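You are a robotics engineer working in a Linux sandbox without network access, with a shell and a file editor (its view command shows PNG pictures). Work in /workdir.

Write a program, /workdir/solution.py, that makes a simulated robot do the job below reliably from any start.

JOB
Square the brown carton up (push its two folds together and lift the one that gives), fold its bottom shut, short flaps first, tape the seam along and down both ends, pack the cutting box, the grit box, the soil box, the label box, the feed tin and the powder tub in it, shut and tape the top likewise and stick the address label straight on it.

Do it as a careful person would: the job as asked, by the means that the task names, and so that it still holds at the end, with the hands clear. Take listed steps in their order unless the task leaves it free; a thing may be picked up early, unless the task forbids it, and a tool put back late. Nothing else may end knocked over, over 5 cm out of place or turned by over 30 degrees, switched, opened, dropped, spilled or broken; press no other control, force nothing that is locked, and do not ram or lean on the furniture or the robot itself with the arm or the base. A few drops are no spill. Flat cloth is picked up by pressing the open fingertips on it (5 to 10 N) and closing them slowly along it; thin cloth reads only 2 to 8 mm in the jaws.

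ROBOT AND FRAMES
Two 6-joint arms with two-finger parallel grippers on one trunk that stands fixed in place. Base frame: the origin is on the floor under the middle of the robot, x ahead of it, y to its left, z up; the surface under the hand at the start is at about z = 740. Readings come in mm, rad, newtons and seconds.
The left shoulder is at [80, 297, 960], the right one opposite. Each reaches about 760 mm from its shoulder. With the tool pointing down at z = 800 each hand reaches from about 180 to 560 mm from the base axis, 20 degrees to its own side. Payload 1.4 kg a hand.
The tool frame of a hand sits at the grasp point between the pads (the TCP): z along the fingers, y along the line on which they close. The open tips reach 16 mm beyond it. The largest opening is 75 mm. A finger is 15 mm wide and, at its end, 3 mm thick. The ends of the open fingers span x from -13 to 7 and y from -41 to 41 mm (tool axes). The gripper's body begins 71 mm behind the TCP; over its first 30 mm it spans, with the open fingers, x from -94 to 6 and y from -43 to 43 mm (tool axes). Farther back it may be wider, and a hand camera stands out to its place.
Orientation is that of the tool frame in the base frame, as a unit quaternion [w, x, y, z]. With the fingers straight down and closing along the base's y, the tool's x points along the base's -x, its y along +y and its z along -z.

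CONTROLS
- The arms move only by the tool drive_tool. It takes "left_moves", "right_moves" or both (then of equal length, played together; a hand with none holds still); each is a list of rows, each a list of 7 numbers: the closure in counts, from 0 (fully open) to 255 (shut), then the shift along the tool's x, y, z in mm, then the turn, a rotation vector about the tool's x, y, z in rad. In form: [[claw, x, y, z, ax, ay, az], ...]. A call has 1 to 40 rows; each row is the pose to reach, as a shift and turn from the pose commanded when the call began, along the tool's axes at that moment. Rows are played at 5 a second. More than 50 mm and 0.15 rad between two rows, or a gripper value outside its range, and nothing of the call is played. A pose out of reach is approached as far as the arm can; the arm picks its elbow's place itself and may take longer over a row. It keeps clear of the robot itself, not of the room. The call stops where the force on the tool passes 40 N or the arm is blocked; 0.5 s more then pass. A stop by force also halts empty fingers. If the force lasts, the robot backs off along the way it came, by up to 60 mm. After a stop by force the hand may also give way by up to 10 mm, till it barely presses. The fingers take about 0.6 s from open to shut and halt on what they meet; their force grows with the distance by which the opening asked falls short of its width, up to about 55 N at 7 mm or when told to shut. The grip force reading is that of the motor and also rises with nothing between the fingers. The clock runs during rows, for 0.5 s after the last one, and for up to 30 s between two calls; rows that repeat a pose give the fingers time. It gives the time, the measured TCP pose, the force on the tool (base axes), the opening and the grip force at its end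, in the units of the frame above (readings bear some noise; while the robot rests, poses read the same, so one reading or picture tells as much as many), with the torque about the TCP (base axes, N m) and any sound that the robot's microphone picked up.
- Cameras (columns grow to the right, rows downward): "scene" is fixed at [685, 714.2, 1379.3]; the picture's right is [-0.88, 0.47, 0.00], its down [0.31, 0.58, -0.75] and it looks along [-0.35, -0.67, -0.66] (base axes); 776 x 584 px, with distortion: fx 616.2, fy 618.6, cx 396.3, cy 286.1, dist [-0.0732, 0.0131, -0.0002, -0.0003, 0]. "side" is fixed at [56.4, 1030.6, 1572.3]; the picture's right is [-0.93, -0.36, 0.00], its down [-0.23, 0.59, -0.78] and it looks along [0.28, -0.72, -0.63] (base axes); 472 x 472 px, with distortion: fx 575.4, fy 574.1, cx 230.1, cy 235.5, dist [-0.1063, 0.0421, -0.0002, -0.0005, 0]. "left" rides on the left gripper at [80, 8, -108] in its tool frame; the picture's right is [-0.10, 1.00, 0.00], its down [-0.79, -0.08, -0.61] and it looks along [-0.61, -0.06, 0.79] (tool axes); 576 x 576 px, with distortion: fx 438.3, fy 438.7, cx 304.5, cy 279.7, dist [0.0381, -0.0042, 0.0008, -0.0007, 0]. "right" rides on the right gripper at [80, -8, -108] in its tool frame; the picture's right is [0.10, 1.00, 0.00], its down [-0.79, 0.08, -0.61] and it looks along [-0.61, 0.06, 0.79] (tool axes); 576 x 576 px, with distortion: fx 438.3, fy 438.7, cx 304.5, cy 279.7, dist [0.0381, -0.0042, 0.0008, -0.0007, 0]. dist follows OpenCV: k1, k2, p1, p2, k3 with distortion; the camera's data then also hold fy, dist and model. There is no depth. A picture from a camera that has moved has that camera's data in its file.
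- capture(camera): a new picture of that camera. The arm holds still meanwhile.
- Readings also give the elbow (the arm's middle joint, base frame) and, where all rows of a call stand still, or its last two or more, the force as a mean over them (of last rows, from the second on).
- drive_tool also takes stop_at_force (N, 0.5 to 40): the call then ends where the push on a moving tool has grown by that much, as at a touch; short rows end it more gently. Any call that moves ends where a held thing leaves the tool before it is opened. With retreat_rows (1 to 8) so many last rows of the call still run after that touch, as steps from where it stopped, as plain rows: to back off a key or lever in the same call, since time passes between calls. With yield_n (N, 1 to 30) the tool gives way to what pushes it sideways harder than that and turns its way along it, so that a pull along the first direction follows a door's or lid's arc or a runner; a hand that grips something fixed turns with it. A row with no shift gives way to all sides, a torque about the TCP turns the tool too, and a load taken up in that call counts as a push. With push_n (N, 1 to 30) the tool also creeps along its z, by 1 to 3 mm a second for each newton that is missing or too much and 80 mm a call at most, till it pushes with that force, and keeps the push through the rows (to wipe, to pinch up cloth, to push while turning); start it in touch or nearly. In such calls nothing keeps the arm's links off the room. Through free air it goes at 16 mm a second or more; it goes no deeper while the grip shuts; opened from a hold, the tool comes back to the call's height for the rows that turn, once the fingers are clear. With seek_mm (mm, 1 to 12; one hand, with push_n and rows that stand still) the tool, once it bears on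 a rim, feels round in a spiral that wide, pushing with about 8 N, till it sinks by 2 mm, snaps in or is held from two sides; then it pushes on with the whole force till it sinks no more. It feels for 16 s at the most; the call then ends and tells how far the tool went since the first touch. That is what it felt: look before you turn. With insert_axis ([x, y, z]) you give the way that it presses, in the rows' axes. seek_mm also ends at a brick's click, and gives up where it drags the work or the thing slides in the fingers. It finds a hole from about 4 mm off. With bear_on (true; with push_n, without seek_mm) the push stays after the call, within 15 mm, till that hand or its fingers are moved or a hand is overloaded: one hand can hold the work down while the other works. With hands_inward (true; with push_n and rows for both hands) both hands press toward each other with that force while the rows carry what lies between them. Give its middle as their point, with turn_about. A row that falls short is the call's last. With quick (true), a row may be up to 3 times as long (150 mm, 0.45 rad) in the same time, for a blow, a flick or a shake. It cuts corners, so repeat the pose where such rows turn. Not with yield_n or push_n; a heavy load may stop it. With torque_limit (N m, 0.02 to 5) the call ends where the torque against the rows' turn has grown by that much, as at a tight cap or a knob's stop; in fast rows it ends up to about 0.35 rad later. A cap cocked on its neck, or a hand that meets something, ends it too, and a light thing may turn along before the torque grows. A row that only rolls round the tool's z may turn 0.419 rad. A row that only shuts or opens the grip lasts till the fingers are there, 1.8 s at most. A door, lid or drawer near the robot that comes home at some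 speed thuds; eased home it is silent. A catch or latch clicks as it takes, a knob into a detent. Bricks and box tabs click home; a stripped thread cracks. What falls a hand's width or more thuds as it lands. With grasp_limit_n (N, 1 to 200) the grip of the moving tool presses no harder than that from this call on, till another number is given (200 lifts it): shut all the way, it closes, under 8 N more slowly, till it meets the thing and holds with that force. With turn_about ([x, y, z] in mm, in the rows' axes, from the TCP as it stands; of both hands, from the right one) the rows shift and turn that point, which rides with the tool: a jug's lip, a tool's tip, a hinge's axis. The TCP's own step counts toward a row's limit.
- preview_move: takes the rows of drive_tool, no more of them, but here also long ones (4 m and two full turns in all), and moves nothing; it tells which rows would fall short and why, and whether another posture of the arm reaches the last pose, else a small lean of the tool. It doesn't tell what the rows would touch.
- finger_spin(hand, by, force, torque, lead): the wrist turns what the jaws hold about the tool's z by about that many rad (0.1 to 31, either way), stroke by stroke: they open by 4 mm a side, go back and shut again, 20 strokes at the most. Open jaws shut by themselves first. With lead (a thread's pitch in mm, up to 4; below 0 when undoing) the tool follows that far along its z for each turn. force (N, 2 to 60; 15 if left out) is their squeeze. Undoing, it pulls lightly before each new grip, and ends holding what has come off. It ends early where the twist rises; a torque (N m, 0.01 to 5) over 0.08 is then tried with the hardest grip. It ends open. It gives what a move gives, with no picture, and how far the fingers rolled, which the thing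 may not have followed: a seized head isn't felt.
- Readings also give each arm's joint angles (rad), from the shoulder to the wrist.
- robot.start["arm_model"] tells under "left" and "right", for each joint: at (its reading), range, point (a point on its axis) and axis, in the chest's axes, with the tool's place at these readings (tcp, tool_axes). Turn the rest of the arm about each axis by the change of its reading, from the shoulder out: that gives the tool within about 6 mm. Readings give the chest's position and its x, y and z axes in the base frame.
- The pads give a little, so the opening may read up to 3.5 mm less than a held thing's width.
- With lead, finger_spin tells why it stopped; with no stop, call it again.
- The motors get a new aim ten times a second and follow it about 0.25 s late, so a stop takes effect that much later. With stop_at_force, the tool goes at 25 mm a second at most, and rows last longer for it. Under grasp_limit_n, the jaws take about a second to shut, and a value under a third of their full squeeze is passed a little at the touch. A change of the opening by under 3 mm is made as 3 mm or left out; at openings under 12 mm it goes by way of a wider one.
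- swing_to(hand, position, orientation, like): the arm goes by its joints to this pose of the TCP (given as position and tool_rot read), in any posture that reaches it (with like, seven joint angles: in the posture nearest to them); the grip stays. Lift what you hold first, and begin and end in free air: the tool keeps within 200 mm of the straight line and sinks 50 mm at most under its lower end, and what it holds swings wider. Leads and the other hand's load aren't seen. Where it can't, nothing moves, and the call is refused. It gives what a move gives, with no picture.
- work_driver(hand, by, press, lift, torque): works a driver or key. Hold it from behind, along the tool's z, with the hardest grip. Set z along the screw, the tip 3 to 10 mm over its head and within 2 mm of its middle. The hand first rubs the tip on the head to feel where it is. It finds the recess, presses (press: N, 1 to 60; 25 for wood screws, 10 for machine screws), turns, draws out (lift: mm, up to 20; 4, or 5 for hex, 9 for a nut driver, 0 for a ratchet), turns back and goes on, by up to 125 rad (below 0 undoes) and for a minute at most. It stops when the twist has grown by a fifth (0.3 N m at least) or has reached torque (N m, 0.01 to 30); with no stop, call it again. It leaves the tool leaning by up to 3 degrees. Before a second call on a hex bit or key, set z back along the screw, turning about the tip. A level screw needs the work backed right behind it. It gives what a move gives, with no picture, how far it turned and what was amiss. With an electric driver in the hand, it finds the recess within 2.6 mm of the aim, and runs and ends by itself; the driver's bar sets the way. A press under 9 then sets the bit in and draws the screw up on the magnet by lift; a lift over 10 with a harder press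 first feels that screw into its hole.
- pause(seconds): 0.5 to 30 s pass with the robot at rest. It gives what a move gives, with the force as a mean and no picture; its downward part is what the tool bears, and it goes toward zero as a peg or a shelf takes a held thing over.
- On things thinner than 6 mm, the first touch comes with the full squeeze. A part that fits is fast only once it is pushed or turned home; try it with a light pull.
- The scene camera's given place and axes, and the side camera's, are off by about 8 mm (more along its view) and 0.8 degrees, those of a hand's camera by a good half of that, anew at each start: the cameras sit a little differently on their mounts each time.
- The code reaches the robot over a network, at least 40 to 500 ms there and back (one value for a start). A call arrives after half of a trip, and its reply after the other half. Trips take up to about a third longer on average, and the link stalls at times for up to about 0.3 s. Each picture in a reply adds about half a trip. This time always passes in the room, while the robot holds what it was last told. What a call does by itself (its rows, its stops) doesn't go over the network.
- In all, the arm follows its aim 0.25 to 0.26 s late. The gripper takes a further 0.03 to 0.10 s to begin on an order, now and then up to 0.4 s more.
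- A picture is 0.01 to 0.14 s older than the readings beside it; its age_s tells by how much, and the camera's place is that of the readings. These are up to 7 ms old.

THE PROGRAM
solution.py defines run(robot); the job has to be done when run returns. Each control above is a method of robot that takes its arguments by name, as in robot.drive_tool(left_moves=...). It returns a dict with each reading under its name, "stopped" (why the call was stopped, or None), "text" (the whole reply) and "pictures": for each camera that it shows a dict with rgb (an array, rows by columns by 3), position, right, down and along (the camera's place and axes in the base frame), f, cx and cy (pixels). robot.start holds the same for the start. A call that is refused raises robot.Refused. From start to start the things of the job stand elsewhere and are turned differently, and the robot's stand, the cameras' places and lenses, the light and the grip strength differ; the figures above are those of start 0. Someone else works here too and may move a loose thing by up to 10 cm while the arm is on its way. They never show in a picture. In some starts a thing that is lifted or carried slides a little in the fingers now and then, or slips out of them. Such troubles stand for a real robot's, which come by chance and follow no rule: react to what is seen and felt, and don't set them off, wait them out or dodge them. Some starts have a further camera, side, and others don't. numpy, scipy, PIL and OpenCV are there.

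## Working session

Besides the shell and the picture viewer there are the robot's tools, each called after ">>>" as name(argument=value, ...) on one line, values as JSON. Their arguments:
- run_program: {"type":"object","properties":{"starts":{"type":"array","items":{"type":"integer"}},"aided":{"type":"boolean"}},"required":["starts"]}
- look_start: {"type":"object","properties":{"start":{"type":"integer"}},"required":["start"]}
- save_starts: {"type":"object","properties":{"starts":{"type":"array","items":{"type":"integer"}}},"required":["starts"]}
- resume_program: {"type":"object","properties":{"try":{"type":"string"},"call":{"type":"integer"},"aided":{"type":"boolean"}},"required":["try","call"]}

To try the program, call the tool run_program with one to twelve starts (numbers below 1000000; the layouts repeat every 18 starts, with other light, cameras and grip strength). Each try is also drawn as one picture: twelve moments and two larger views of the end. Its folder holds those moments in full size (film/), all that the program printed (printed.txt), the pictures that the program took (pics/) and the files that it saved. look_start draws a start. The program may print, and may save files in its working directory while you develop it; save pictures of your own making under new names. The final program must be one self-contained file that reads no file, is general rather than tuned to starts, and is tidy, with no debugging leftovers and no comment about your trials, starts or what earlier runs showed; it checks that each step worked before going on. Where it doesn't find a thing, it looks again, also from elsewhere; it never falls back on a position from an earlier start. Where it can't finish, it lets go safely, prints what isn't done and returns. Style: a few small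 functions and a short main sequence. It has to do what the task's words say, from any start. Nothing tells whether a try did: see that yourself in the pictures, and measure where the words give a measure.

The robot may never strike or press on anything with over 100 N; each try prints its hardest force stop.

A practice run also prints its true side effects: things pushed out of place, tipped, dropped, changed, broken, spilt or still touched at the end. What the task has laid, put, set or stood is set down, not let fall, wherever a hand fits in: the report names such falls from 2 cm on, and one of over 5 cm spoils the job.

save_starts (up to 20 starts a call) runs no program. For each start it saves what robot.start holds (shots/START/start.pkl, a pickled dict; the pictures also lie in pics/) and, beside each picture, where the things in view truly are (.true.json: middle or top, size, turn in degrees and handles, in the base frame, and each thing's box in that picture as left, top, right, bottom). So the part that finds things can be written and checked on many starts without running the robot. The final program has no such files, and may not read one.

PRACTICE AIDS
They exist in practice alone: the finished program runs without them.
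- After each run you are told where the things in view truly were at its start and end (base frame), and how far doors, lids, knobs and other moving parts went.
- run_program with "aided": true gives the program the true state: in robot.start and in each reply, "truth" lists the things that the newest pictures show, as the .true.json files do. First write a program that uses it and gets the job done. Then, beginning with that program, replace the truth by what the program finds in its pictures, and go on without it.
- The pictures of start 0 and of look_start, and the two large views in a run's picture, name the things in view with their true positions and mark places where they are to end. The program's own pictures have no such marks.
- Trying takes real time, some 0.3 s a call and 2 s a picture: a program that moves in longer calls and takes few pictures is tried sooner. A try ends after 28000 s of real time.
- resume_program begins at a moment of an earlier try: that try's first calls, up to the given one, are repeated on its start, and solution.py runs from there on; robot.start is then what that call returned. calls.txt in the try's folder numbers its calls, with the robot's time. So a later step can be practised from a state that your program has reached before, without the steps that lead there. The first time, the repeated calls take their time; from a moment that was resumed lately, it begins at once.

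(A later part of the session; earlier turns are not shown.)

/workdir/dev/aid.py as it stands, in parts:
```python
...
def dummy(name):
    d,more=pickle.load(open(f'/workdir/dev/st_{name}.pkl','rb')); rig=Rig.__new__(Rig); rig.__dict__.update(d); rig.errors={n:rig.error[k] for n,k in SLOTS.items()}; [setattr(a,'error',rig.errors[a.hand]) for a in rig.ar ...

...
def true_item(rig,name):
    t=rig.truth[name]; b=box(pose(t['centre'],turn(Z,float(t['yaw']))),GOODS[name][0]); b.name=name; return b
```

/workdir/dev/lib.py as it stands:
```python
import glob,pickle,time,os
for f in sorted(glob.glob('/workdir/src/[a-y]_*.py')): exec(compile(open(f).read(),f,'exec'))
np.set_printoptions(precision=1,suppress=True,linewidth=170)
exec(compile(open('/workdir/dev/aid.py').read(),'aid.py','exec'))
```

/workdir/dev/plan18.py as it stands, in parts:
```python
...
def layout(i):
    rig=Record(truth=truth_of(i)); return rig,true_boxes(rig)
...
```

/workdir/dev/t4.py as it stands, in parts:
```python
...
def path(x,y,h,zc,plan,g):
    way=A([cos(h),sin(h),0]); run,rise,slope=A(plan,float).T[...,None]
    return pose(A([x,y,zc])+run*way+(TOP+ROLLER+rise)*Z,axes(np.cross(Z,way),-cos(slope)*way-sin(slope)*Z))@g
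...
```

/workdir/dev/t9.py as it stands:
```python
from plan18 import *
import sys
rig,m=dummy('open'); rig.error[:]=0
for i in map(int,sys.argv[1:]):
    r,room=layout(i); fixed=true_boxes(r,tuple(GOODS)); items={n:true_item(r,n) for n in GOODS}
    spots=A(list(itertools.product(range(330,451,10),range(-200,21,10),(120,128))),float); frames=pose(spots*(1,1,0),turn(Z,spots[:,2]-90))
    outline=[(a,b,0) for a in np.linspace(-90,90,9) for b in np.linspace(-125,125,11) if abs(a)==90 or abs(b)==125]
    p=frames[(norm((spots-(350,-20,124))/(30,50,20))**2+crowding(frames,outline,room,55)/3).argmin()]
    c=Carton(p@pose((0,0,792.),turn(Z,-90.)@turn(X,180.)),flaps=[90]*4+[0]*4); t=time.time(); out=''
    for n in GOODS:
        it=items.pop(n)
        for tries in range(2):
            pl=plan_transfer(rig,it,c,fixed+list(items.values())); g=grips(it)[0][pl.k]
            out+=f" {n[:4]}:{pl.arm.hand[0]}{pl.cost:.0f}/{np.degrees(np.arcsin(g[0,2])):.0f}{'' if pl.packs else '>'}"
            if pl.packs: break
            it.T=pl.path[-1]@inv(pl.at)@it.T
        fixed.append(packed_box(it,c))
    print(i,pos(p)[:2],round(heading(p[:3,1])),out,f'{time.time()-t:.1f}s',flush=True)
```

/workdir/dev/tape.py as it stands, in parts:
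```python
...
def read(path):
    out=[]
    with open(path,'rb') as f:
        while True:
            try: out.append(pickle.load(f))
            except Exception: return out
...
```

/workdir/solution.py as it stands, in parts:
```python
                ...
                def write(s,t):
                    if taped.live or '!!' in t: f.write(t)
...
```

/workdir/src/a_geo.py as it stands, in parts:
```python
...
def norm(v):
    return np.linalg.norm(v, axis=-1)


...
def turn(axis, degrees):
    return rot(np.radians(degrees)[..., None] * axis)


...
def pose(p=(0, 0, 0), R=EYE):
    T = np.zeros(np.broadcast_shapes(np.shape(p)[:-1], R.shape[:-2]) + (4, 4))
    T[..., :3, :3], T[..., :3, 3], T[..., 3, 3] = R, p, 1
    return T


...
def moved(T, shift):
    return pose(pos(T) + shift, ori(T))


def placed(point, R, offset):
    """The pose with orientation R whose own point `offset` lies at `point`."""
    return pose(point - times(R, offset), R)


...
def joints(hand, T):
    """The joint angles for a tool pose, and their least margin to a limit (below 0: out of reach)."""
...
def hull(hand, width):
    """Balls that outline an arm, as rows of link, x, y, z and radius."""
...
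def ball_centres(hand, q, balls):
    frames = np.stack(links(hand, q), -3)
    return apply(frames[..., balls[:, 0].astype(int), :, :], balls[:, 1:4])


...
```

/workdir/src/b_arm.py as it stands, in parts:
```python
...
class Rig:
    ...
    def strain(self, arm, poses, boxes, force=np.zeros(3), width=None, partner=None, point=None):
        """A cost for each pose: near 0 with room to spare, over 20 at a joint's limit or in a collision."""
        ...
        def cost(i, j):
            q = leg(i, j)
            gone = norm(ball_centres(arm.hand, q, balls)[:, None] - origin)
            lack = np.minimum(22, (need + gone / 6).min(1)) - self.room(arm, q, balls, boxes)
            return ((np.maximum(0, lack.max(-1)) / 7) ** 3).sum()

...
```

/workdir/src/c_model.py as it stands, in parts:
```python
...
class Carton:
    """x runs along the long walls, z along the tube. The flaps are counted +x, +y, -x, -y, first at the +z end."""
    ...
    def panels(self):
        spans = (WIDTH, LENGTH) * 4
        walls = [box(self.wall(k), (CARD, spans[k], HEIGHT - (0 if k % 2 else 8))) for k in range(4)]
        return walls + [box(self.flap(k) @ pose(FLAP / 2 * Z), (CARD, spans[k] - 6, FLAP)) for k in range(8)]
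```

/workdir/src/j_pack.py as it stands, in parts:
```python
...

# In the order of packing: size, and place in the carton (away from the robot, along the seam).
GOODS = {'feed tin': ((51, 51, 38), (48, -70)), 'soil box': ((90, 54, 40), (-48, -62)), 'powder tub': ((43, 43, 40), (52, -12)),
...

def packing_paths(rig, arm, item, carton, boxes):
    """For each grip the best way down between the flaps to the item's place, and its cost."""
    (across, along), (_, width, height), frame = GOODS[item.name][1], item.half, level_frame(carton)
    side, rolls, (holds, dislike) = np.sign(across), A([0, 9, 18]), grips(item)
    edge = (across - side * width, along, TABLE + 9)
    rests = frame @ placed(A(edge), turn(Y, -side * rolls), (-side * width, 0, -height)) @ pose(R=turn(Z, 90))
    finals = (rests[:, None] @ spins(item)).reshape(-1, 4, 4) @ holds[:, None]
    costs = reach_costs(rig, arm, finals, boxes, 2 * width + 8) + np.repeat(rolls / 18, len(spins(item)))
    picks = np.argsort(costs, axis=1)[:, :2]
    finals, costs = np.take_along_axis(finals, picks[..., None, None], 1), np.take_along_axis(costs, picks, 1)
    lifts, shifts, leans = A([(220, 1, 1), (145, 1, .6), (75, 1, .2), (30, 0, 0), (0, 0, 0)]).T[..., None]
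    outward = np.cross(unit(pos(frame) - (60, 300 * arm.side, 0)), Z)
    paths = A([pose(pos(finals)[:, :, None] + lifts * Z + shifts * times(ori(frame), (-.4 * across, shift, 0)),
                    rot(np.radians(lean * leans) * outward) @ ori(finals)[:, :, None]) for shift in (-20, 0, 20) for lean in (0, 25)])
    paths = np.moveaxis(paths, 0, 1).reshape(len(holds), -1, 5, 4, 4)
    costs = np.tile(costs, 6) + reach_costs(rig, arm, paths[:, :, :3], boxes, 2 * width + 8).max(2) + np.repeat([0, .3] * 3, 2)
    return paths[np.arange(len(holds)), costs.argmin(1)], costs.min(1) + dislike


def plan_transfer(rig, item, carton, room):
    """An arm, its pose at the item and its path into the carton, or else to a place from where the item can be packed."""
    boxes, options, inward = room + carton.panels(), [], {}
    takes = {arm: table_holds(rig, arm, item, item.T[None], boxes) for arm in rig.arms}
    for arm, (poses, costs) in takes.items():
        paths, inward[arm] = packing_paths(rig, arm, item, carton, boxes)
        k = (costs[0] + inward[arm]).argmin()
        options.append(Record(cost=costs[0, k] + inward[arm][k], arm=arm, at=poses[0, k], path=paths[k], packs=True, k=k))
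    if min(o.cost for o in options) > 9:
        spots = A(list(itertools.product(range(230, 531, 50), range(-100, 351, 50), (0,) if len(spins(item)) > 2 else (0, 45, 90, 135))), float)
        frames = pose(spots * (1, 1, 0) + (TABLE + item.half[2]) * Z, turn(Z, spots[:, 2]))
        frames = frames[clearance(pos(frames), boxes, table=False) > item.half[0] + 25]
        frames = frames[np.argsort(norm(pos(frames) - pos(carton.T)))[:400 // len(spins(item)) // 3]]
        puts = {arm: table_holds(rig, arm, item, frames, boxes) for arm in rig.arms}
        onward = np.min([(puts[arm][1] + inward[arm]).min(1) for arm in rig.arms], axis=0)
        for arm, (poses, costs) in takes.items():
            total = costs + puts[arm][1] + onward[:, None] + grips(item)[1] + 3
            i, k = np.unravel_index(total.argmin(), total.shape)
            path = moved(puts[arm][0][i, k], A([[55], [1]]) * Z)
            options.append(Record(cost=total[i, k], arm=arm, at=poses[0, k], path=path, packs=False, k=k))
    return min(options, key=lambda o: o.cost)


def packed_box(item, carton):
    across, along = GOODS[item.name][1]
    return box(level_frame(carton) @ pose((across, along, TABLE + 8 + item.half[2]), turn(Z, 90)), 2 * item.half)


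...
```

```bash
cd /workdir; cat src/h_shut.py src/i_tape.py; cat dev/exp.py dev/plan18.py dev/tape.py
```

```text
# ---------------------------------------------------------------- folding an end shut

SHANK = A([(x, side * np.interp(d, (0, 16, 36, 51), (3, 6, 9, 15)), 16 - d) for d in range(0, 52, 4) for side in (-1, 1)
           for x in (6, np.interp(d, (0, 16, 36, 51), (-8, -17, -30, -48)))]) - TIP


def flap_stages(carton, ks, k, plan, room, turns=ORIENTATIONS):
    """Stages for a fingertip on flap k while the flaps ks follow a plan of (bend, distance from the crease, force, offset)."""
    stages = []
    for bend, radius, force, offset in plan:
        now = carton.folded({j: bend for j in ks})
        F = now.flap(k)
        place = apply(F, (CARD / 2, offset * np.sign(F[1, 1]), radius))
        out, _, up = np.moveaxis(ori(F).T @ turns @ SHANK.T, 1, 0)
        sunk = np.where(up < FLAP - radius + 4, -out, 0).max(1)
        liking = (np.maximum(0, sunk - 5) / 2) ** 2 + (angle(turns[:, :, 2], -F[:3, 0] - 1.2 * Z) / 50) ** 2
        stages.append((place, -(force + .01) * F[:3, 0], room + now.panels(), liking))
    return stages


def close_in(rig, paths, stages):
    """Brings shut fingertips to the start of their paths, last from outside and above."""
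    for arm, path in paths.items():
        arm.width, arm.point = 0, TIP
        rig.travel(arm, moved(path[0], 15 * Z - 18 * unit(stages[arm][1][1])), stages[arm][0][2])
    rig.move({arm: path[0] for arm, path in paths.items()}, speed=60)
    rig.settle(*paths, within=2.5, tries=2)


def press_along(rig, paths, stages):
    """Takes the fingertips through their stages, pressing harder where one falls behind."""
    extra = dict.fromkeys(paths, 0)
    for i in range(1, len(stages[rig.left])):
        forces = {arm: stages[arm][i][1] + extra[arm] * unit(stages[arm][i][1]) for arm in paths}
        rig.move(at_stage(paths, i), forces, speed=60); brief(rig, 'press')  # DEV
        for arm in paths:
            lag = (apply(arm.aim, TIP) - apply(arm.T, TIP)) @ unit(forces[arm]) - 5
            extra[arm] = np.clip(extra[arm] + .2 * lag, 0, 9)


def forces_of(stages):
    return A([s[1] for s in stages])


def seam_of(carton):
    """The level direction of the seam, toward the left."""
    return unit(carton.T[:3, 0] * (1, 1, 0)) * np.sign(carton.T[1, 0])


def upper_flaps(carton):
    """The numbers of the upper end's flaps: the short ones left and right, the long ones near and far."""
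    end = 0 if carton.T[2, 2] > 0 else 4
    return ([end + k for k in ((0, 2) if carton.T[1, 0] > 0 else (2, 0))],
            [end + k for k in ((3, 1) if carton.T[0, 1] > 0 else (1, 3))])


def fold_short_flaps(rig, carton, room, bend):
    """Both hands press the short flaps in past flat and hold them there until the creases have set."""
    ks = upper_flaps(carton)[0]
    plan = [(carton.flaps[ks].min() - 12, 72, 0, 0), (20, 72, 2, 0), (45, 70, 4, 0), (70, 66, 5, 0), (95, 62, 5, 0)]
    plan = plan[:1] + [p for p in plan[1:] if p[0] > plan[0][0] + 15] + [((95 + bend) / 2, 58, 4, 0), (bend, 54, 3.5, 0)]
    stages = {arm: flap_stages(carton, ks, k, plan, room) for arm, k in zip(rig.arms, ks)}
    paths = {}
    for arm in rig.arms * 2:
        paths[arm] = fingertip_path(rig, arm, stages[arm], partner=paths.get(rig.other(arm)))
        print('  short', np.round(rig.worst, 1), dirs(paths[arm][[0, -1]]))  # DEV
    close_in(rig, paths, stages); snap(rig, 'scene'); brief(rig, 'at flaps')  # DEV
    rig.move(paths, {arm: forces_of(stages[arm]) for arm in rig.arms}, speed=60)
    rig.wait(10); brief(rig, 'short held'); true_carton(rig, 'short held')  # DEV
    back = [i for i, p in enumerate(plan[:-1]) if p[0] > 50][::-1]
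    rig.move({arm: paths[arm][back] for arm in rig.arms}, {arm: 0 * Z for arm in rig.arms}, speed=80)
    rig.move({arm: moved(arm.aim, 70 * Z) for arm in rig.arms})
    return carton.folded({k: bend - 50 for k in ks})


def long_flap_paths(rig, carton, room, ks):
    """Stages and paths of the left hand on flap ks[0], with its jaws level and across the seam, and of the right on ks[1]."""
    left, right = rig.arms
    plan = [(*p, 30) for p in ((-16, 72, 0), (0, 72, 2), (20, 72, 5), (45, 71, 6), (68, 68, 6), (90, 64, 7))]
    turns = level_jaws(times(turn(Z, A([45, 60, 75, 90, 105, 120, 135])), seam_of(carton)), np.arange(-50, 51, 10))
    stages = {left: flap_stages(carton, ks, ks[0], plan, room, turns), right: flap_stages(carton, ks, ks[1], plan, room)}
    paths = {left: None}
    for _ in range(2):
        paths[right] = fingertip_path(rig, right, stages[right], partner=paths[left])
        worst = rig.worst
        paths[left] = fingertip_path(rig, left, stages[left], 3, paths[right], turns)
    print('  long', ks, round(worst, 1), dirs(paths[right][[0, -1]]), round(rig.worst, 1), dirs(paths[left][[0, -1]]))  # DEV
    return worst + rig.worst, stages, paths


def fold_long_flaps(rig, carton, room):
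    """Both hands fold the long flaps; then the left spreads its fingers over the seam and holds them alone."""
    left, right = rig.arms
    ks = upper_flaps(carton)[1]
    _, stages, paths = min((long_flap_paths(rig, carton, room, order) for order in (ks, ks[::-1])), key=lambda o: o[0])
    close_in(rig, paths, stages); snap(rig, 'scene'); brief(rig, 'at flaps')  # DEV
    press_along(rig, paths, stages); true_carton(rig, 'long')  # DEV
    seam = seam_of(carton)
    across = np.cross(seam, Z) * np.sign((pos(left.aim) - pos(right.aim)) @ np.cross(seam, Z))
    rig.move({left: left.aim, right: [right.aim] + [moved(right.aim, -70 * seam)] * 2},
             {left: -10 * Z, right: [-5 * Z, -5 * Z - 3 * seam, -10 * Z]}, speed=60); brief(rig, 'aside'); true_carton(rig, 'aside')  # DEV
    closing = left.aim[:3, 1] * np.sign(left.aim[:3, 1] @ across)
    width = 48 / (closing @ across)
    over = moved(left.aim, -width / 2 * closing)
    rig.move({left: [left.aim, over, over]}, {left: [-4 * Z, -4 * Z - 3 * across, -16 * Z]}, speed=40, widths={left: [0, width, width]}); brief(rig, 'over'); true_carton(rig, 'over')  # DEV
    rig.move({right: [right.aim, moved(right.aim, 30 * Z - 40 * right.aim[:3, 2])]}, {right: 0 * Z})
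    return carton.folded({k: 90 for pair in upper_flaps(carton) for k in pair})


# ---------------------------------------------------------------- the tape gun
# Its frame lies in the roller: x from the handle toward the roller, y toward the roll and the blade, z along the roller.

ROLLER, GUN_WEIGHT = 12., 4.7
GUN_MIDDLE, GUN_BALANCE = A([-141.5, 50.5, 0]), A([-115., 48, 0])
GUN_BALLS = A([(0, 0, z, 13) for z in (-17, 17)] + [(-102 + 28 * cos(a), 58 + 28 * sin(a), 0, 33) for a in range(0, 360, 60)]
              + [(-35, 12, 0, 28), (-230, 33, 0, 18), (-255, 33, 0, 18), (-282, 33, 0, 18)])
TAPING_GRIP = pose((-187, 33, -2), turn(Y, -10) @ axes(-Z, X))
SHIFTING_GRIP = pose((-205, 33, -2), axes(-Z, -X))


def gun_box(gun):
    return box(gun @ pose(GUN_MIDDLE), (307, 125, 58))


def take_gun(rig, gun, grip, room):
    arm, at = rig.right, gun @ grip
    arm.width, arm.point = 60, np.zeros(3)
    rig.travel(arm, moved(at, -55 * at[:3, 2]), room + [gun_box(gun)])
    rig.settle(arm, within=2, tries=2)
    rig.move({arm: at}, speed=70)
    rig.settle(arm, within=1.5, tries=2)
    rig.grip(arm, 0); brief(rig, 'gun gripped', arm)  # DEV
    arm.load = list(np.c_[apply(inv(grip), GUN_BALLS[:, :3]), GUN_BALLS[:, 3]])
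    arm.weight, arm.centre = GUN_WEIGHT, apply(inv(grip), GUN_BALANCE)
    rig.move({arm: moved(at, 25 * Z)}, speed=60); brief(rig, 'gun lifted', arm)  # DEV


def leave_gun(rig, gun, grip, room):
    arm, at = rig.right, gun @ grip
    arm.point = np.zeros(3)
    rig.travel(arm, moved(at, 25 * Z), room, speed=130)
    rig.move({arm: moved(at, 3 * Z)}, speed=60)
    arm.weight, arm.load = 0, []
    rig.move({arm: moved(at, -Z)}, speed=30, rest=2); brief(rig, 'gun down', arm)  # DEV
    rig.grip(arm, 60)
    rig.move({arm: moved(at, -60 * at[:3, 2])})


def handy_place(rig, gun, room):
    """A place near the gun's own where it lies so that the hand can take it for taping."""
    options = A([placed(apply(gun, GUN_MIDDLE) + (x, y, 0), turn(Z, a) @ ori(gun), GUN_MIDDLE)
                 for x in range(-120, 41, 20) for y in range(-60, 41, 20) for a in range(20, 91, 5)])
    free = (clearance(apply(options[:, None], GUN_BALLS[:, :3]), room, table=False) - GUN_BALLS[:, 3]).min(1)
    cost = (np.maximum(0, 25 - free) / 6) ** 2 + norm(apply(options, GUN_MIDDLE) - apply(gun, GUN_MIDDLE)) / 40 + apart(ori(options), ori(gun)) / 50
    for grip in (TAPING_GRIP, SHIFTING_GRIP):
        cost += rig.strain(rig.right, options @ grip, room, width=60, partner=False, point=np.zeros(3))
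    print('  handy', cost.min().round(1), apply(options[cost.argmin()], GUN_MIDDLE) - apply(gun, GUN_MIDDLE), heading(options[cost.argmin(), :3, 0]).round())  # DEV
    return options[cost.argmin()]


def shift_gun(rig, gun, place, room):
    take_gun(rig, gun, SHIFTING_GRIP, room)
    leave_gun(rig, place, SHIFTING_GRIP, room)
    return place


END, TOP, PRESS = LENGTH / 2 + CARD + ROLLER, HEIGHT / 2 + CARD / 2, 6.


def roller_path(carton, plan):
    """Hand poses and forces for a plan of (roller's place along the seam, its height over the top, gun's slope, press along, press down)."""
    way, (run, rise, slope, along, down) = seam_of(carton), A(plan, float).T[..., None]
    places = pos(carton.T) + run * way + (TOP + ROLLER + rise) * Z
    return pose(places, axes(np.cross(Z, way), -cos(slope) * way - sin(slope) * Z)) @ TAPING_GRIP, along * way - down * Z


def tape_seam(rig, carton, room):
    """Rolls tape up the right end, along the seam and down the left end, while the left hand steadies the carton."""
    left, right = rig.arms
    way, boxes = seam_of(carton), room + carton.panels()
    far, top = np.cross(way, Z), pos(carton.T) + TOP * Z

    def roll(*plan):
        path, forces = roller_path(carton, plan)
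        for p, T, f in zip(plan, path, forces):
            rig.move({right: T}, {right: f}, speed=45); print(p, heard(rig), end=''); gun_state(rig, true_carton(rig, None, ['side'], keep=False), way)  # DEV

    right.point = apply(inv(TAPING_GRIP), (0, 0, 0))
    slope = min((36, 42, 48), key=lambda b: b / 10 + rig.strain(right, roller_path(carton, [(END, -57, b, 0, 0)])[0], room, partner=False)[0])
    rig.travel(right, roller_path(carton, [(-END - 20, -57, 84, 0, 0)])[0][0], boxes)
    rig.settle(right, within=2, tries=2)
    roll((-END - 2, -57, 84, 0, 0), (-END, -57, 84, PRESS, 0), (-END, -24, 84, PRESS, 0), (-END - 4, -24, 82, 0, 0),
         (-END - 3, 5, 80, 0, 0), (-END + 22, 4, 78, 0, 0), (-END + 22, 0, 78, 0, PRESS), (-40, 0, 65, 0, PRESS))
    snap(rig, 'left'); snap(rig, 'scene')  # DEV
    passing = roller_path(carton, [(-40, 0, 65, 0, 0), (30, 0, slope + 10, 0, 0), (80, 0, slope, 0, 0), (END, 4, slope, 0, 0), (END + 12, -57, slope, 0, 0)])[0]
    stages = [(top + 45 * way + 52 * far, -15 * Z, boxes, pointing(-Z, 35))] * len(passing)
    aside = fingertip_path(rig, left, stages, 1000, passing)[0]; print('  steady', slope, rig.worst, dirs([aside]))  # DEV
    rig.move({left: [left.aim, moved(left.aim, 20 * Z)]}, {left: 0 * Z})
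    left.width = 0
    rig.travel(left, moved(aside, 20 * Z), boxes)
    rig.move({left: [aside, aside]}, {left: [0 * Z, -16 * Z]}, speed=60); brief(rig, 'steady')  # DEV
    roll((30, 0, slope + 10, 0, PRESS), (80, 0, slope, 0, PRESS), (END - 22, 0, slope, 0, PRESS)); snap(rig, 'scene')  # DEV
    save(rig, 'edge', c=carton, room=room, slope=slope)  # DEV
    roll((END - 22, 4, slope, 0, 0), (END + 5, 5, slope, 0, 0), (END + 5, -26, slope, 0, 0), (END, -26, slope, -PRESS, 0),
         (END, -57, slope, -PRESS, 0), (END + 12, -57, slope, 0, 0)); snap(rig, 'scene')  # DEV
    rig.move({left: [left.aim, moved(left.aim, 30 * Z + 60 * far)]}, {left: 0 * Z})
    roll((END + 20, -40, 60, 0, 0), (END + 20, 60, 65, 0, 0))
from lib import *
REPLAY=False
def run(robot):
    rig,m=load(robot,'open'); carton=c=m.c; room=m.room; rig.shots=[]; bend=120
    ks = upper_flaps(carton)[0]
    plan = [(-12, 72, 0, 0), (20, 72, 2, 0), (45, 70, 4, 0), (70, 66, 5, 0), (95, 62, 5, 0), ((95 + bend) / 2, 58, 4, 0), (bend, 54, 3.5, 0)]
    stages = {arm: flap_stages(carton, ks, k, plan, room) for arm, k in zip(rig.arms, ks)}
    paths = {}
    for arm in rig.arms * 2:
        paths[arm] = fingertip_path(rig, arm, stages[arm], partner=paths.get(rig.other(arm)))
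        print('  short', np.round(rig.worst, 1), dirs(paths[arm][[0, -1]]))  # DEV
    close_in(rig, paths, stages)
    F={arm: forces_of(stages[arm]) for arm in rig.arms}
    rig.move(paths, F, speed=60)
    for t in (2,10,30,30,60):
        for k in range(max(1,t//30)): rig.wait(min(t,30))
        true_carton(rig, f'held {t}')
        rig.move(at_stage(paths,[5,4,3,2]), {arm: 0 * Z for arm in rig.arms}, speed=80); true_carton(rig,'  rest')
        if t<60: rig.move(at_stage(paths,slice(3,None)),at_stage(F,slice(3,None)),speed=60)
    rig.wait(30); true_carton(rig,'  later')
from lib import *
def layout(i):
    rig=Record(truth=truth_of(i)); return rig,true_boxes(rig)
def true_flat(rig):
    t=rig.truth['brown carton']; across=turn(Z,float(t['yaw']))@X
    return lying(A(t['centre'])*[1,1,0]+(TABLE+CARD)*Z-120*across,across,2.)
def draw(boxes,extra=(),text=''):
    im=np.full((230,330,3),255,np.uint8); px=lambda p:np.int32(np.c_[165-p[:,1]/4,228-p[:,0]/4])
    for x in range(200,900,100): cv2.line(im,(0,228-x//4),(330,228-x//4),(225,)*3)
    for y in range(-600,601,100): cv2.line(im,(165-y//4,0),(165-y//4,230),(225,)*3 if y else (160,)*3)
    for bs,col in [(boxes,(0,0,0)),([PLATFORM],(150,150,150))]+list(extra):
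        for b in bs:
            P=apply(b.T,A(list(itertools.product((-1,1),repeat=3)))*b.half); cv2.polylines(im,[cv2.convexHull(px(P))],True,col)
    cv2.putText(im,text,(2,12),0,.4,(0,0,200)); return im
def show(ims,cols=4):
    ims=ims+[ims[0]*0]*(-len(ims)%cols); cv2.imwrite('/workdir/pics/a.png',np.vstack([np.hstack(ims[i:i+cols]) for i in range(0,len(ims),cols)]))
if __name__=='__main__':
    ims=[]
    for i in range(18):
        rig,room=layout(i)
        f=true_flat(rig); ims.append(draw(room,[([box(f.T,(410,10,273))],(0,90,200))],f'{i} {pos(f.T)[:2].round()}'))
    show(ims)
"""Records every call; on a resumed try, replays the recorded calls so that the program gets back to that moment."""
import pickle,glob,os,time,cv2,numpy as np
def pack(r):
    if not isinstance(r,dict) or not r.get('pictures'): return r
    return {**r,'pictures':{k:{**p,'rgb':cv2.imencode('.png',p['rgb'],[cv2.IMWRITE_PNG_COMPRESSION,1])[1]} for k,p in r['pictures'].items()}}
def unpack(r):
    if not isinstance(r,dict) or not r.get('pictures'): return r
    return {**r,'pictures':{k:{**p,'rgb':cv2.imdecode(p['rgb'],1)} for k,p in r['pictures'].items()}}
def read(path):
    out=[]
    with open(path,'rb') as f:
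        while True:
            try: out.append(pickle.load(f))
            except Exception: return out
def mark(r): return repr([r.get(k) for k in('clock','left_position','right_position')]) if isinstance(r,dict) else ''
def same(a,b):
    if a.keys()!=b.keys(): return False
    for k in a:
        if k.endswith('moves'):
            if np.shape(a[k])!=np.shape(b[k]) or np.abs(np.array(a[k])-b[k]).max()>.5: return False
    return True
class End(BaseException): pass
class Taped:
    def __init__(s,robot,replay=True,old=None,name=None):
        s.robot=robot; s.Refused=getattr(robot,'Refused',KeyError); s.old=old or []; s.i=0; s.live=not old
        if robot is not None and robot.start.get('clock',0)>0 and replay:
            m=mark(robot.start)
            for f in sorted(glob.glob('/workdir/dev/tapes/*.idx'),key=os.path.getmtime)[::-1]:
                L=open(f).read().split('\n')
                if m in L: s.old=read(f[:-4]+'.pkl')[:L.index(m)+1]; s.live=False; break
            else: raise RuntimeError('no tape')
        s.start=unpack(s.old[0][2]) if s.old else robot.start
        if robot is not None:
            s.name=time.strftime('%H%M%S')+f"_{int(round(s.start['pictures']['scene']['position'][0]*10)) if 'scene' in s.start.get('pictures',{}) else 0}"
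            s.f=open(f'/workdir/dev/tapes/{s.name}.pkl','wb'); s.g=open(f'/workdir/dev/tapes/{s.name}.idx','w'); print('tape',s.name,'replays',max(0,len(s.old)-1))
            for e in s.old or [('start',{},pack(robot.start))]: s.put(e)
    def put(s,e): pickle.dump(e,s.f); s.f.flush(); s.g.write(mark(e[2])+'\n'); s.g.flush()
    def __getattr__(s,name):
        def call(**k):
            s.i+=1
            if s.i<len(s.old):
                n,a,r=s.old[s.i]
                if n!=name: raise RuntimeError(f'replay differs at {s.i}: {n} was, {name} now')
                if not same(a,k): print('!! replay differs at',s.i,flush=True)
                if isinstance(r,str): raise s.Refused(r)
                s.live=s.i==len(s.old)-1; return unpack(r)
            if s.robot is None: raise End
            try: r=getattr(s.robot,name)(**k)
            except s.Refused as e: s.put((name,k,str(e))); raise
            s.put((name,k,pack(r))); return r
        return call
```

```bash
cd /workdir/dev; python plan18.py; time python t9.py 0 4 9
```

```text
0 [350. -20.] 120  feed:l6/40 soil:l4/20 powd:l4/10 labe:l7/10 cutt:l26/0 grit:l11/0> grit:r8/40 1.7s
4 [340. -40.] 128  feed:l66/40 soil:l7/40 powd:l8/20 labe:l7/10 cutt:l26/20 grit:l11/0> grit:r8/40 1.7s
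9 [350. -20.] 120  feed:l6/40 soil:l4/20 powd:l101/-40> powd:l4/10 labe:l10/40> labe:r7/20 cutt:l26/0 grit:l11/0> grit:r8/40 2.3s
real	0m6.108s
user	0m10.737s
sys	0m0.082s
```

View /workdir/pics/a.png

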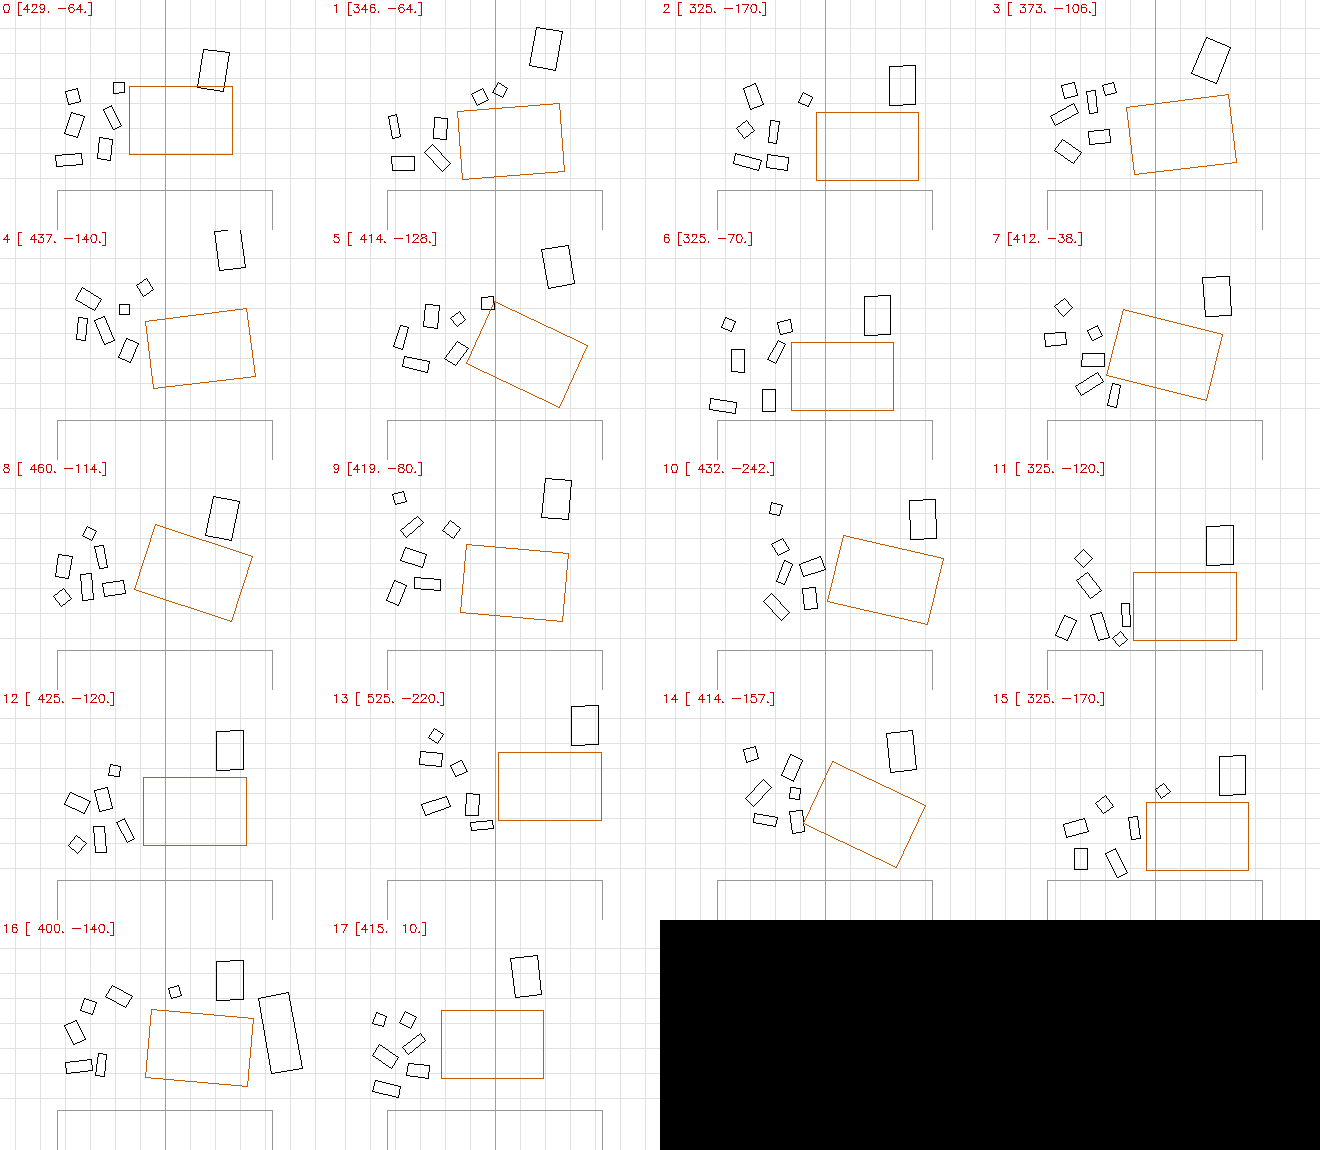

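```bash
cd /workdir; python - <<'E'
s=open('src/j_pack.py').read()
a=s.index("# In the order of packing"); b=s.index("def packing_paths")
s=s[:a]+'''# Size, and place in the carton (away from the robot, along the seam).
GOODS = {'feed tin': ((51, 51, 38), (50, -74)), 'powder tub': ((43, 43, 40), (28, -27)), 'soil box': ((90, 54, 40), (-52, -66)),
         'cutting box': ((105, 44, 40), (-57, 42)), 'grit box': ((85, 52, 38), (53, 46)), 'label box': ((90, 34, 24), (-4, 50))}
BEYOND = A([0, 0, 60.])


def spins(item):
    """The turns that leave an item as it is."""
    return pose(R=turn(Z, np.arange(0, 360, 20 if item.half[0] == item.half[1] else 180)))


def grips(item):
    """Hand poses in an item's frame, and how ill each suits."""
    length, width, height = item.half
    ways = A(list(itertools.product(np.r_[-30:41:10, 47, 54], np.unique(A([-1, -.5, 0, .5, 1]) * (length - 14) * (length > width)))))
    points = ways[:, 1:] * X + max(height - 12, 5) * Z
    return placed(points, turn(Y, ways[:, 0]) @ DOWN, (-1, 0, 7)), norm(ways / (50, 40)) ** 2


def reach_costs(rig, arm, poses, boxes, width):
    return rig.strain(arm, poses.reshape(-1, 4, 4), boxes, width=width, partner=False, point=BEYOND).reshape(poses.shape[:-2])


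def open_for(item):
    return min(75, 2 * item.half[1] + 28)


def table_holds(rig, arm, item, frames, room, rolls=(0,)):
    """For an item at each of the frames and each grip: the best hand pose and its cost."""
    rolls = np.repeat(rolls, len(spins(item)))
    stances = np.resize(spins(item), (len(rolls), 4, 4)) @ placed(5 * Z, turn(X, rolls), 5 * Z)
    poses = (frames[:, None] @ stances)[:, None] @ grips(item)[0][:, None]
    costs = np.maximum(*[reach_costs(rig, arm, moved(poses, lift * Z), room, open_for(item)) for lift in (0, 55)]) + (rolls / 8) ** 2
    return np.take_along_axis(poses, costs.argmin(2)[..., None, None, None], 2)[:, :, 0], costs.min(2)


'''+s[b:]
s=s.replace("table_holds(rig, arm, item, item.T[None], boxes) for","table_holds(rig, arm, item, item.T[None], boxes, (0, -9, 9, -17, 17)) for")
s=s.replace("turn(Z, 90)), 2 * item.half)","turn(Z, 90)), 2 * item.half - 8)")
open('src/j_pack.py','w').write(s)
s=open('dev/t9.py').read()
a=s.index("    for n in GOODS:\n"); b=s.index("    print(i,")
s=s[:a]+'''    while items:
        def ease(n):
            others=fixed+[v for k,v in items.items() if k!=n]+c.panels()
            return min((table_holds(rig,a,items[n],items[n].T[None],others,(0,-17,17))[1][0]+grips(items[n])[1]).min() for a in rig.arms)+3*(n=='label box')
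        n=min(items,key=ease); it=items.pop(n)
        for tries in range(2):
            pl=plan_transfer(rig,it,c,fixed+list(items.values())); g=grips(it)[0][pl.k]
            out+=f" {n[:4]}:{pl.arm.hand[0]}{pl.cost:.0f}/{np.degrees(np.arcsin(g[0,2])):.0f}{'' if pl.packs else '>'}"
            if pl.packs: break
            it.T=pl.path[-1]@inv(g)
        fixed.append(packed_box(it,c))
'''+s[b:]
open('dev/t9.py','w').write(s)
E
cd dev; export OMP_NUM_THREADS=1 OPENBLAS_NUM_THREADS=1; (python t9.py 0 1 2 3 4 5 6 7 8 > o1 &  python t9.py 9 10 11 12 13 14 15 16 17 > o2; wait); cat o1 o2
```

```text
0 [350. -20.] 120  feed:l16/-10> feed:r10/30 powd:l2/20 soil:l7/20 cutt:l8/20 grit:l8/0 labe:l8/0 1.4s
1 [350. -20.] 120  soil:l7/20 cutt:l11/0> cutt:l8/20 grit:l8/0 feed:r10/30 powd:r4/30 labe:l8/0 1.7s
2 [350. -30.] 120  feed:l23/30 soil:l7/20 cutt:l8/20 grit:l8/0 powd:l2/20 labe:l8/0 1.3s
3 [350. -30.] 120  feed:l15/-10> feed:r10/30 powd:l2/20 soil:l7/20 cutt:l8/20 grit:l8/0 labe:l8/0 1.4s
4 [340. -40.] 128  cutt:l8/20 grit:l8/0 powd:l2/20 soil:l8/30 labe:l8/0 feed:l75/-40> feed:r10/30 1.2s
5 [340. -40.] 128  cutt:l8/20 grit:l8/0 powd:l2/20 soil:l6/20 labe:l8/0 feed:l18/-20> feed:r10/30 1.3s
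6 [350. -20.] 120  feed:l16/-10> feed:r10/30 powd:l2/20 soil:l7/20 grit:r9/0 cutt:l12/-20> cutt:l8/20 labe:l8/0 1.9s
7 [360. -30.] 120  powd:l2/20 soil:l7/20 cutt:l8/20 grit:l8/0 feed:l19/20> feed:r11/30 labe:r8/10 1.6s
8 [340. -30.] 128  feed:l13/-40> feed:r10/-40 soil:l6/20 cutt:l8/20 grit:l8/0 powd:l2/20 labe:l8/0 1.4s
9 [350. -20.] 120  soil:l7/20 cutt:l8/20 grit:l8/0 feed:l20/-20> feed:r14/30 labe:l10/30 powd:l89/-30> powd:l2/20 1.8s
10 [ 350. -170.] 120  feed:l10/30> feed:r6/-40 cutt:l8/20 soil:l7/30 grit:r7/10 labe:l8/20 powd:l15/-40> powd:r1/10 1.4s
11 [350. -90.] 120  feed:l11/20> feed:r8/-40 soil:l7/20 grit:l8/0 cutt:l11/-20> cutt:l8/20 powd:l6/-30> powd:l2/20 labe:l11/0 2.4s
12 [360. -60.] 120  feed:l12/-10> feed:r9/-40 soil:l7/20 cutt:l11/0> cutt:l8/20 grit:l8/0 powd:l2/20 labe:l9/0 1.8s
13 [ 330. -180.] 128  cutt:l8/20 grit:r7/20 feed:l25/20> feed:r21/30 labe:l8/20 soil:l12/30 powd:l70/-40> powd:r1/10 1.8s
14 [ 360. -120.] 120  powd:l2/20 cutt:l8/20 grit:r7/10 soil:l7/20 feed:l12/30> feed:r9/20 labe:l8/0 1.3s
15 [ 340. -140.] 120  feed:l10/0> feed:r7/-30 soil:l7/20 powd:l2/20 grit:l11/-30> grit:r8/20 cutt:l11/-30> cutt:l8/20 labe:l10/0 2.7s
16 [350. -20.] 120  feed:l19/-20> feed:r14/30 cutt:l8/20 grit:l8/0 soil:l8/20 labe:l8/0 powd:r8/30 1.3s
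17 [350. -20.] 120  feed:l18/-20> feed:r14/30 powd:l2/20 soil:l7/20 cutt:l10/20 grit:l8/0 labe:l8/0 1.6s
```

```bash
cd /workdir/dev; cat > t10.py <<'E'
from plan18 import *
rig,m=dummy('open'); rig.error[:]=0
for p in ((350,-20,120),(340,-60,128),(350,-150,122)):
    P=pose((p[0],p[1],0),turn(Z,p[2]-90.))
    c=Carton(P@pose((0,0,792.),turn(Z,-90.)@turn(X,180.)),flaps=[90]*4+[0]*4)
    it=box(pose(),(51,51,38)); it.name='feed tin'; print(p)
    for ac in (55,45,30,15):
        row=[]
        for al in (-90,-75,-60,-45,-30,-15,0,20,40):
            GOODS['feed tin']=((51,51,38),(ac,al)); row.append(packing_paths(rig,rig.left,it,c,c.panels())[1].min())
        print(ac,np.round(row))
for i,n in ((4,'feed tin'),(9,'powder tub'),(13,'powder tub'),(10,'powder tub')):
    r,room=layout(i); it=true_item(r,n); print(i,pos(it.T),norm(pos(it.T)[:2]-(60,300)),norm(pos(it.T)[:2]-(60,-300)))
    print(table_holds(rig,rig.left,it,it.T[None],[],(0,-9,9,-17,17))[1].round())
E
python t10.py
```

```text
(350, -20, 120)
55 [42. 24.  9.  6.  6.  6.  6.  6.  6.]
45 [35. 24.  3.  3.  3.  3.  9.  9.  9.]
30 [34. 23.  3.  3.  3.  3.  7. 11. 10.]
15 [31. 23.  2.  1.  1.  1.  4.  7.  8.]
(340, -60, 128)
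55 [44. 24.  9.  6.  6.  6.  6.  6.  6.]
45 [35. 24.  3.  3.  3.  2.  9.  9.  9.]
30 [34. 23.  3.  3.  3.  3.  6. 11. 10.]
15 [31. 23.  2.  1.  1.  1.  4.  6.  8.]
(350, -150, 122)
55 [62. 24.  9.  6.  6.  9.  7.  6.  6.]
45 [62. 24.  3.  3.  4.  6.  9.  8.  8.]
30 [61. 23.  3.  3.  4.  6. 12. 12. 10.]
15 [61. 23.  2.  1.  3.  6. 12.  8.  8.]
4 [683.  80. 759.] 660.703413037953 729.7458461683766
[[ 78. 115. 136. 116.  79.  64.  63.  61.  63.  66.]]
9 [761. 382. 760.] 705.7797106746552 978.0209609205725
[[148. 215. 253. 217. 150.  98.  84.  84.  86.  90.]]
13 [729. 236. 760.] 672.0543132813002 857.238006623598
[[ 90. 135. 161. 136.  92.  80.  68.  64.  64.  64.]]
10 [715. 197. 760.] 663.0490177958188 822.2128678146554
[[ 79. 118. 142. 120.  84.  70.  64.   9.  30.  62.]]
```

```bash
cd /workdir/dev; cat > t10.py <<'E'
from plan18 import *
rig,m=dummy('open'); rig.error[:]=0
for R in (660,705):
  for lean in (40,47,54,60):
    for spin in (0,30,60):
      T=placed(A([60+R,300,768.]),turn(Y,-lean)@DOWN@turn(Z,spin),(-1,0,7)); q,mg=joints('left',T); b=hull('left',70)
      print(R,lean,spin,np.degrees(q).round(),mg.round(2),joints('left',moved(T,55*Z))[1].round(2),(ball_centres('left',q,b)[:,2]-b[:,4]).min().round()-740)
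E
python t10.py
```

```text
660 40 0 [ 0. 83. 23. 34.  0. -0.] 0.02 -0.06 17.0
660 40 30 [-2. 79. 31. 30.  1. 28.] 0.06 0.01 6.0
660 40 60 [-4. 74. 44. 22.  2. 57.] 0.17 0.13 -1.0
660 47 0 [ 0. 71. 51. 11.  0. -0.] 0.28 0.24 17.0
660 47 30 [-2. 70. 54.  9.  2. 28.] 0.31 0.28 5.0
660 47 60 [-4. 68. 60.  5.  3. 57.] 0.41 0.39 -4.0
660 54 0 [ 0. 66. 65. -6.  0. -0.] 0.51 0.49 9.0
660 54 30 [-2. 66. 66. -7.  2. 29.] 0.54 0.52 3.0
660 54 60 [ -4.  66.  70. -10.   3.  58.] 0.61 0.62 -6.0
660 60 0 [  0.  65.  73. -18.   0.  -0.] 0.68 0.68 -6.0
660 60 30 [ -2.  65.  74. -19.   2.  29.] 0.7 0.71 3.0
660 60 60 [ -4.  66.  77. -22.   4.  58.] 0.75 0.78 -7.0
705 40 0 [ 0. 87. 14. 39.  0. -0.] -0.43 -0.48 15.0
705 40 30 [-2. 88. 14. 38.  1. 28.] -0.39 -0.44 4.0
705 40 60 [-3. 89. 14. 37.  2. 57.] -0.28 -0.31 -2.0
705 47 0 [ 0. 89. 14. 30.  0. -0.] -0.17 -0.21 17.0
705 47 30 [-2. 90. 14. 30.  1. 29.] -0.14 -0.17 4.0
705 47 60 [-4. 91. 14. 28.  3. 58.] -0.06 -0.06 -4.0
705 54 0 [ 0. 83. 31. 12.  0. -0.] 0.06 0.04 9.0
705 54 30 [-2. 82. 35. 10.  2. 29.] 0.09 0.08 3.0
705 54 60 [-4. 79. 43.  4.  3. 58.] 0.17 0.17 -6.0
705 60 0 [ 0. 77. 48. -5.  0. -0.] 0.23 0.23 -6.0
705 60 30 [-2. 77. 50. -6.  2. 29.] 0.25 0.26 3.0
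705 60 60 [ -4.  76.  54. -10.   3.  58.] 0.31 0.33 -7.0
```

```bash
cd /workdir; sed -i 's/np.r_\[-30:41:10, 47, 54\]/np.r_[-56, -48, -40:31:10]/; s/(50, -74)/(51, -59)/; s/(28, -27)/(14, -24)/' src/j_pack.py; cd dev; export OMP_NUM_THREADS=1 OPENBLAS_NUM_THREADS=1; (python t9.py 0 1 2 3 4 5 6 7 8 > o1 &  python t9.py 9 10 11 12 13 14 15 16 17 > o2; wait); cat o1 o2
```

```text
0 [350. -20.] 120  feed:l2/40 powd:l2/20 soil:l7/20 cutt:l8/20 grit:l8/0 labe:l8/0 1.3s
1 [350. -20.] 120  soil:l7/20 cutt:l11/0> cutt:l8/20 grit:l8/0 feed:l2/40 powd:l6/30 labe:l8/0 1.7s
2 [350. -30.] 120  feed:l2/40 soil:l7/20 cutt:l8/20 grit:l8/0 powd:l2/20 labe:l8/0 1.4s
3 [350. -30.] 120  feed:l2/40 powd:l2/20 soil:l7/20 cutt:l8/20 grit:l8/0 labe:l8/0 1.3s
4 [340. -40.] 128  cutt:l8/20 grit:l8/0 powd:l2/20 soil:l8/30 feed:l4/48 labe:l8/0 1.2s
5 [340. -40.] 128  cutt:l8/20 grit:l8/0 powd:l1/10 soil:l6/20 feed:l2/40 labe:l8/0 1.2s
6 [350. -20.] 120  feed:l2/40 powd:l2/20 soil:l7/20 grit:r9/0 cutt:l12/-20> cutt:l8/20 labe:l8/0 1.8s
7 [360. -30.] 120  powd:l1/10 soil:l7/20 cutt:l8/20 grit:l8/0 feed:l2/40 labe:r8/10 1.3s
8 [340. -30.] 128  feed:l2/40 soil:l6/20 cutt:l8/20 grit:l8/0 powd:l3/20 labe:l8/0 1.2s
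9 [350. -20.] 120  soil:l7/20 cutt:l8/20 grit:l8/0 feed:l2/40 labe:l10/30 powd:l10/56> powd:l3/20 1.7s
10 [ 350. -170.] 120  feed:l2/40 cutt:l8/20 soil:l7/30 grit:r7/10 powd:l6/48> powd:r2/-10 labe:l8/20 1.4s
11 [350. -90.] 120  feed:l2/40 soil:l7/20 grit:l8/0 cutt:l11/-20> cutt:l8/20 powd:l7/-30> powd:l2/20 labe:l11/0 2.4s
12 [360. -60.] 120  feed:l2/40 soil:l7/20 cutt:l11/0> cutt:l8/20 grit:l8/0 powd:l2/20 labe:l9/0 1.8s
13 [ 330. -180.] 128  cutt:l8/20 grit:r7/20 feed:l2/40 powd:l9/48> powd:r2/-10 labe:l8/20 soil:l12/30 1.7s
14 [ 360. -120.] 120  powd:l2/20 cutt:l8/20 grit:r7/10 soil:l7/20 feed:l2/40 labe:l8/0 1.2s
15 [ 340. -140.] 120  feed:l2/40 soil:l7/20 powd:r2/-10 grit:l11/-30> grit:r8/20 cutt:l11/-30> cutt:l8/20 labe:l10/0 2.6s
16 [350. -20.] 120  feed:l2/40 cutt:l8/20 grit:l8/0 powd:r8/-10 soil:l8/20 labe:l8/0 1.2s
17 [350. -20.] 120  feed:l2/40 powd:l2/20 soil:l7/20 cutt:l10/20 grit:l8/0 labe:l8/0 1.4s
```

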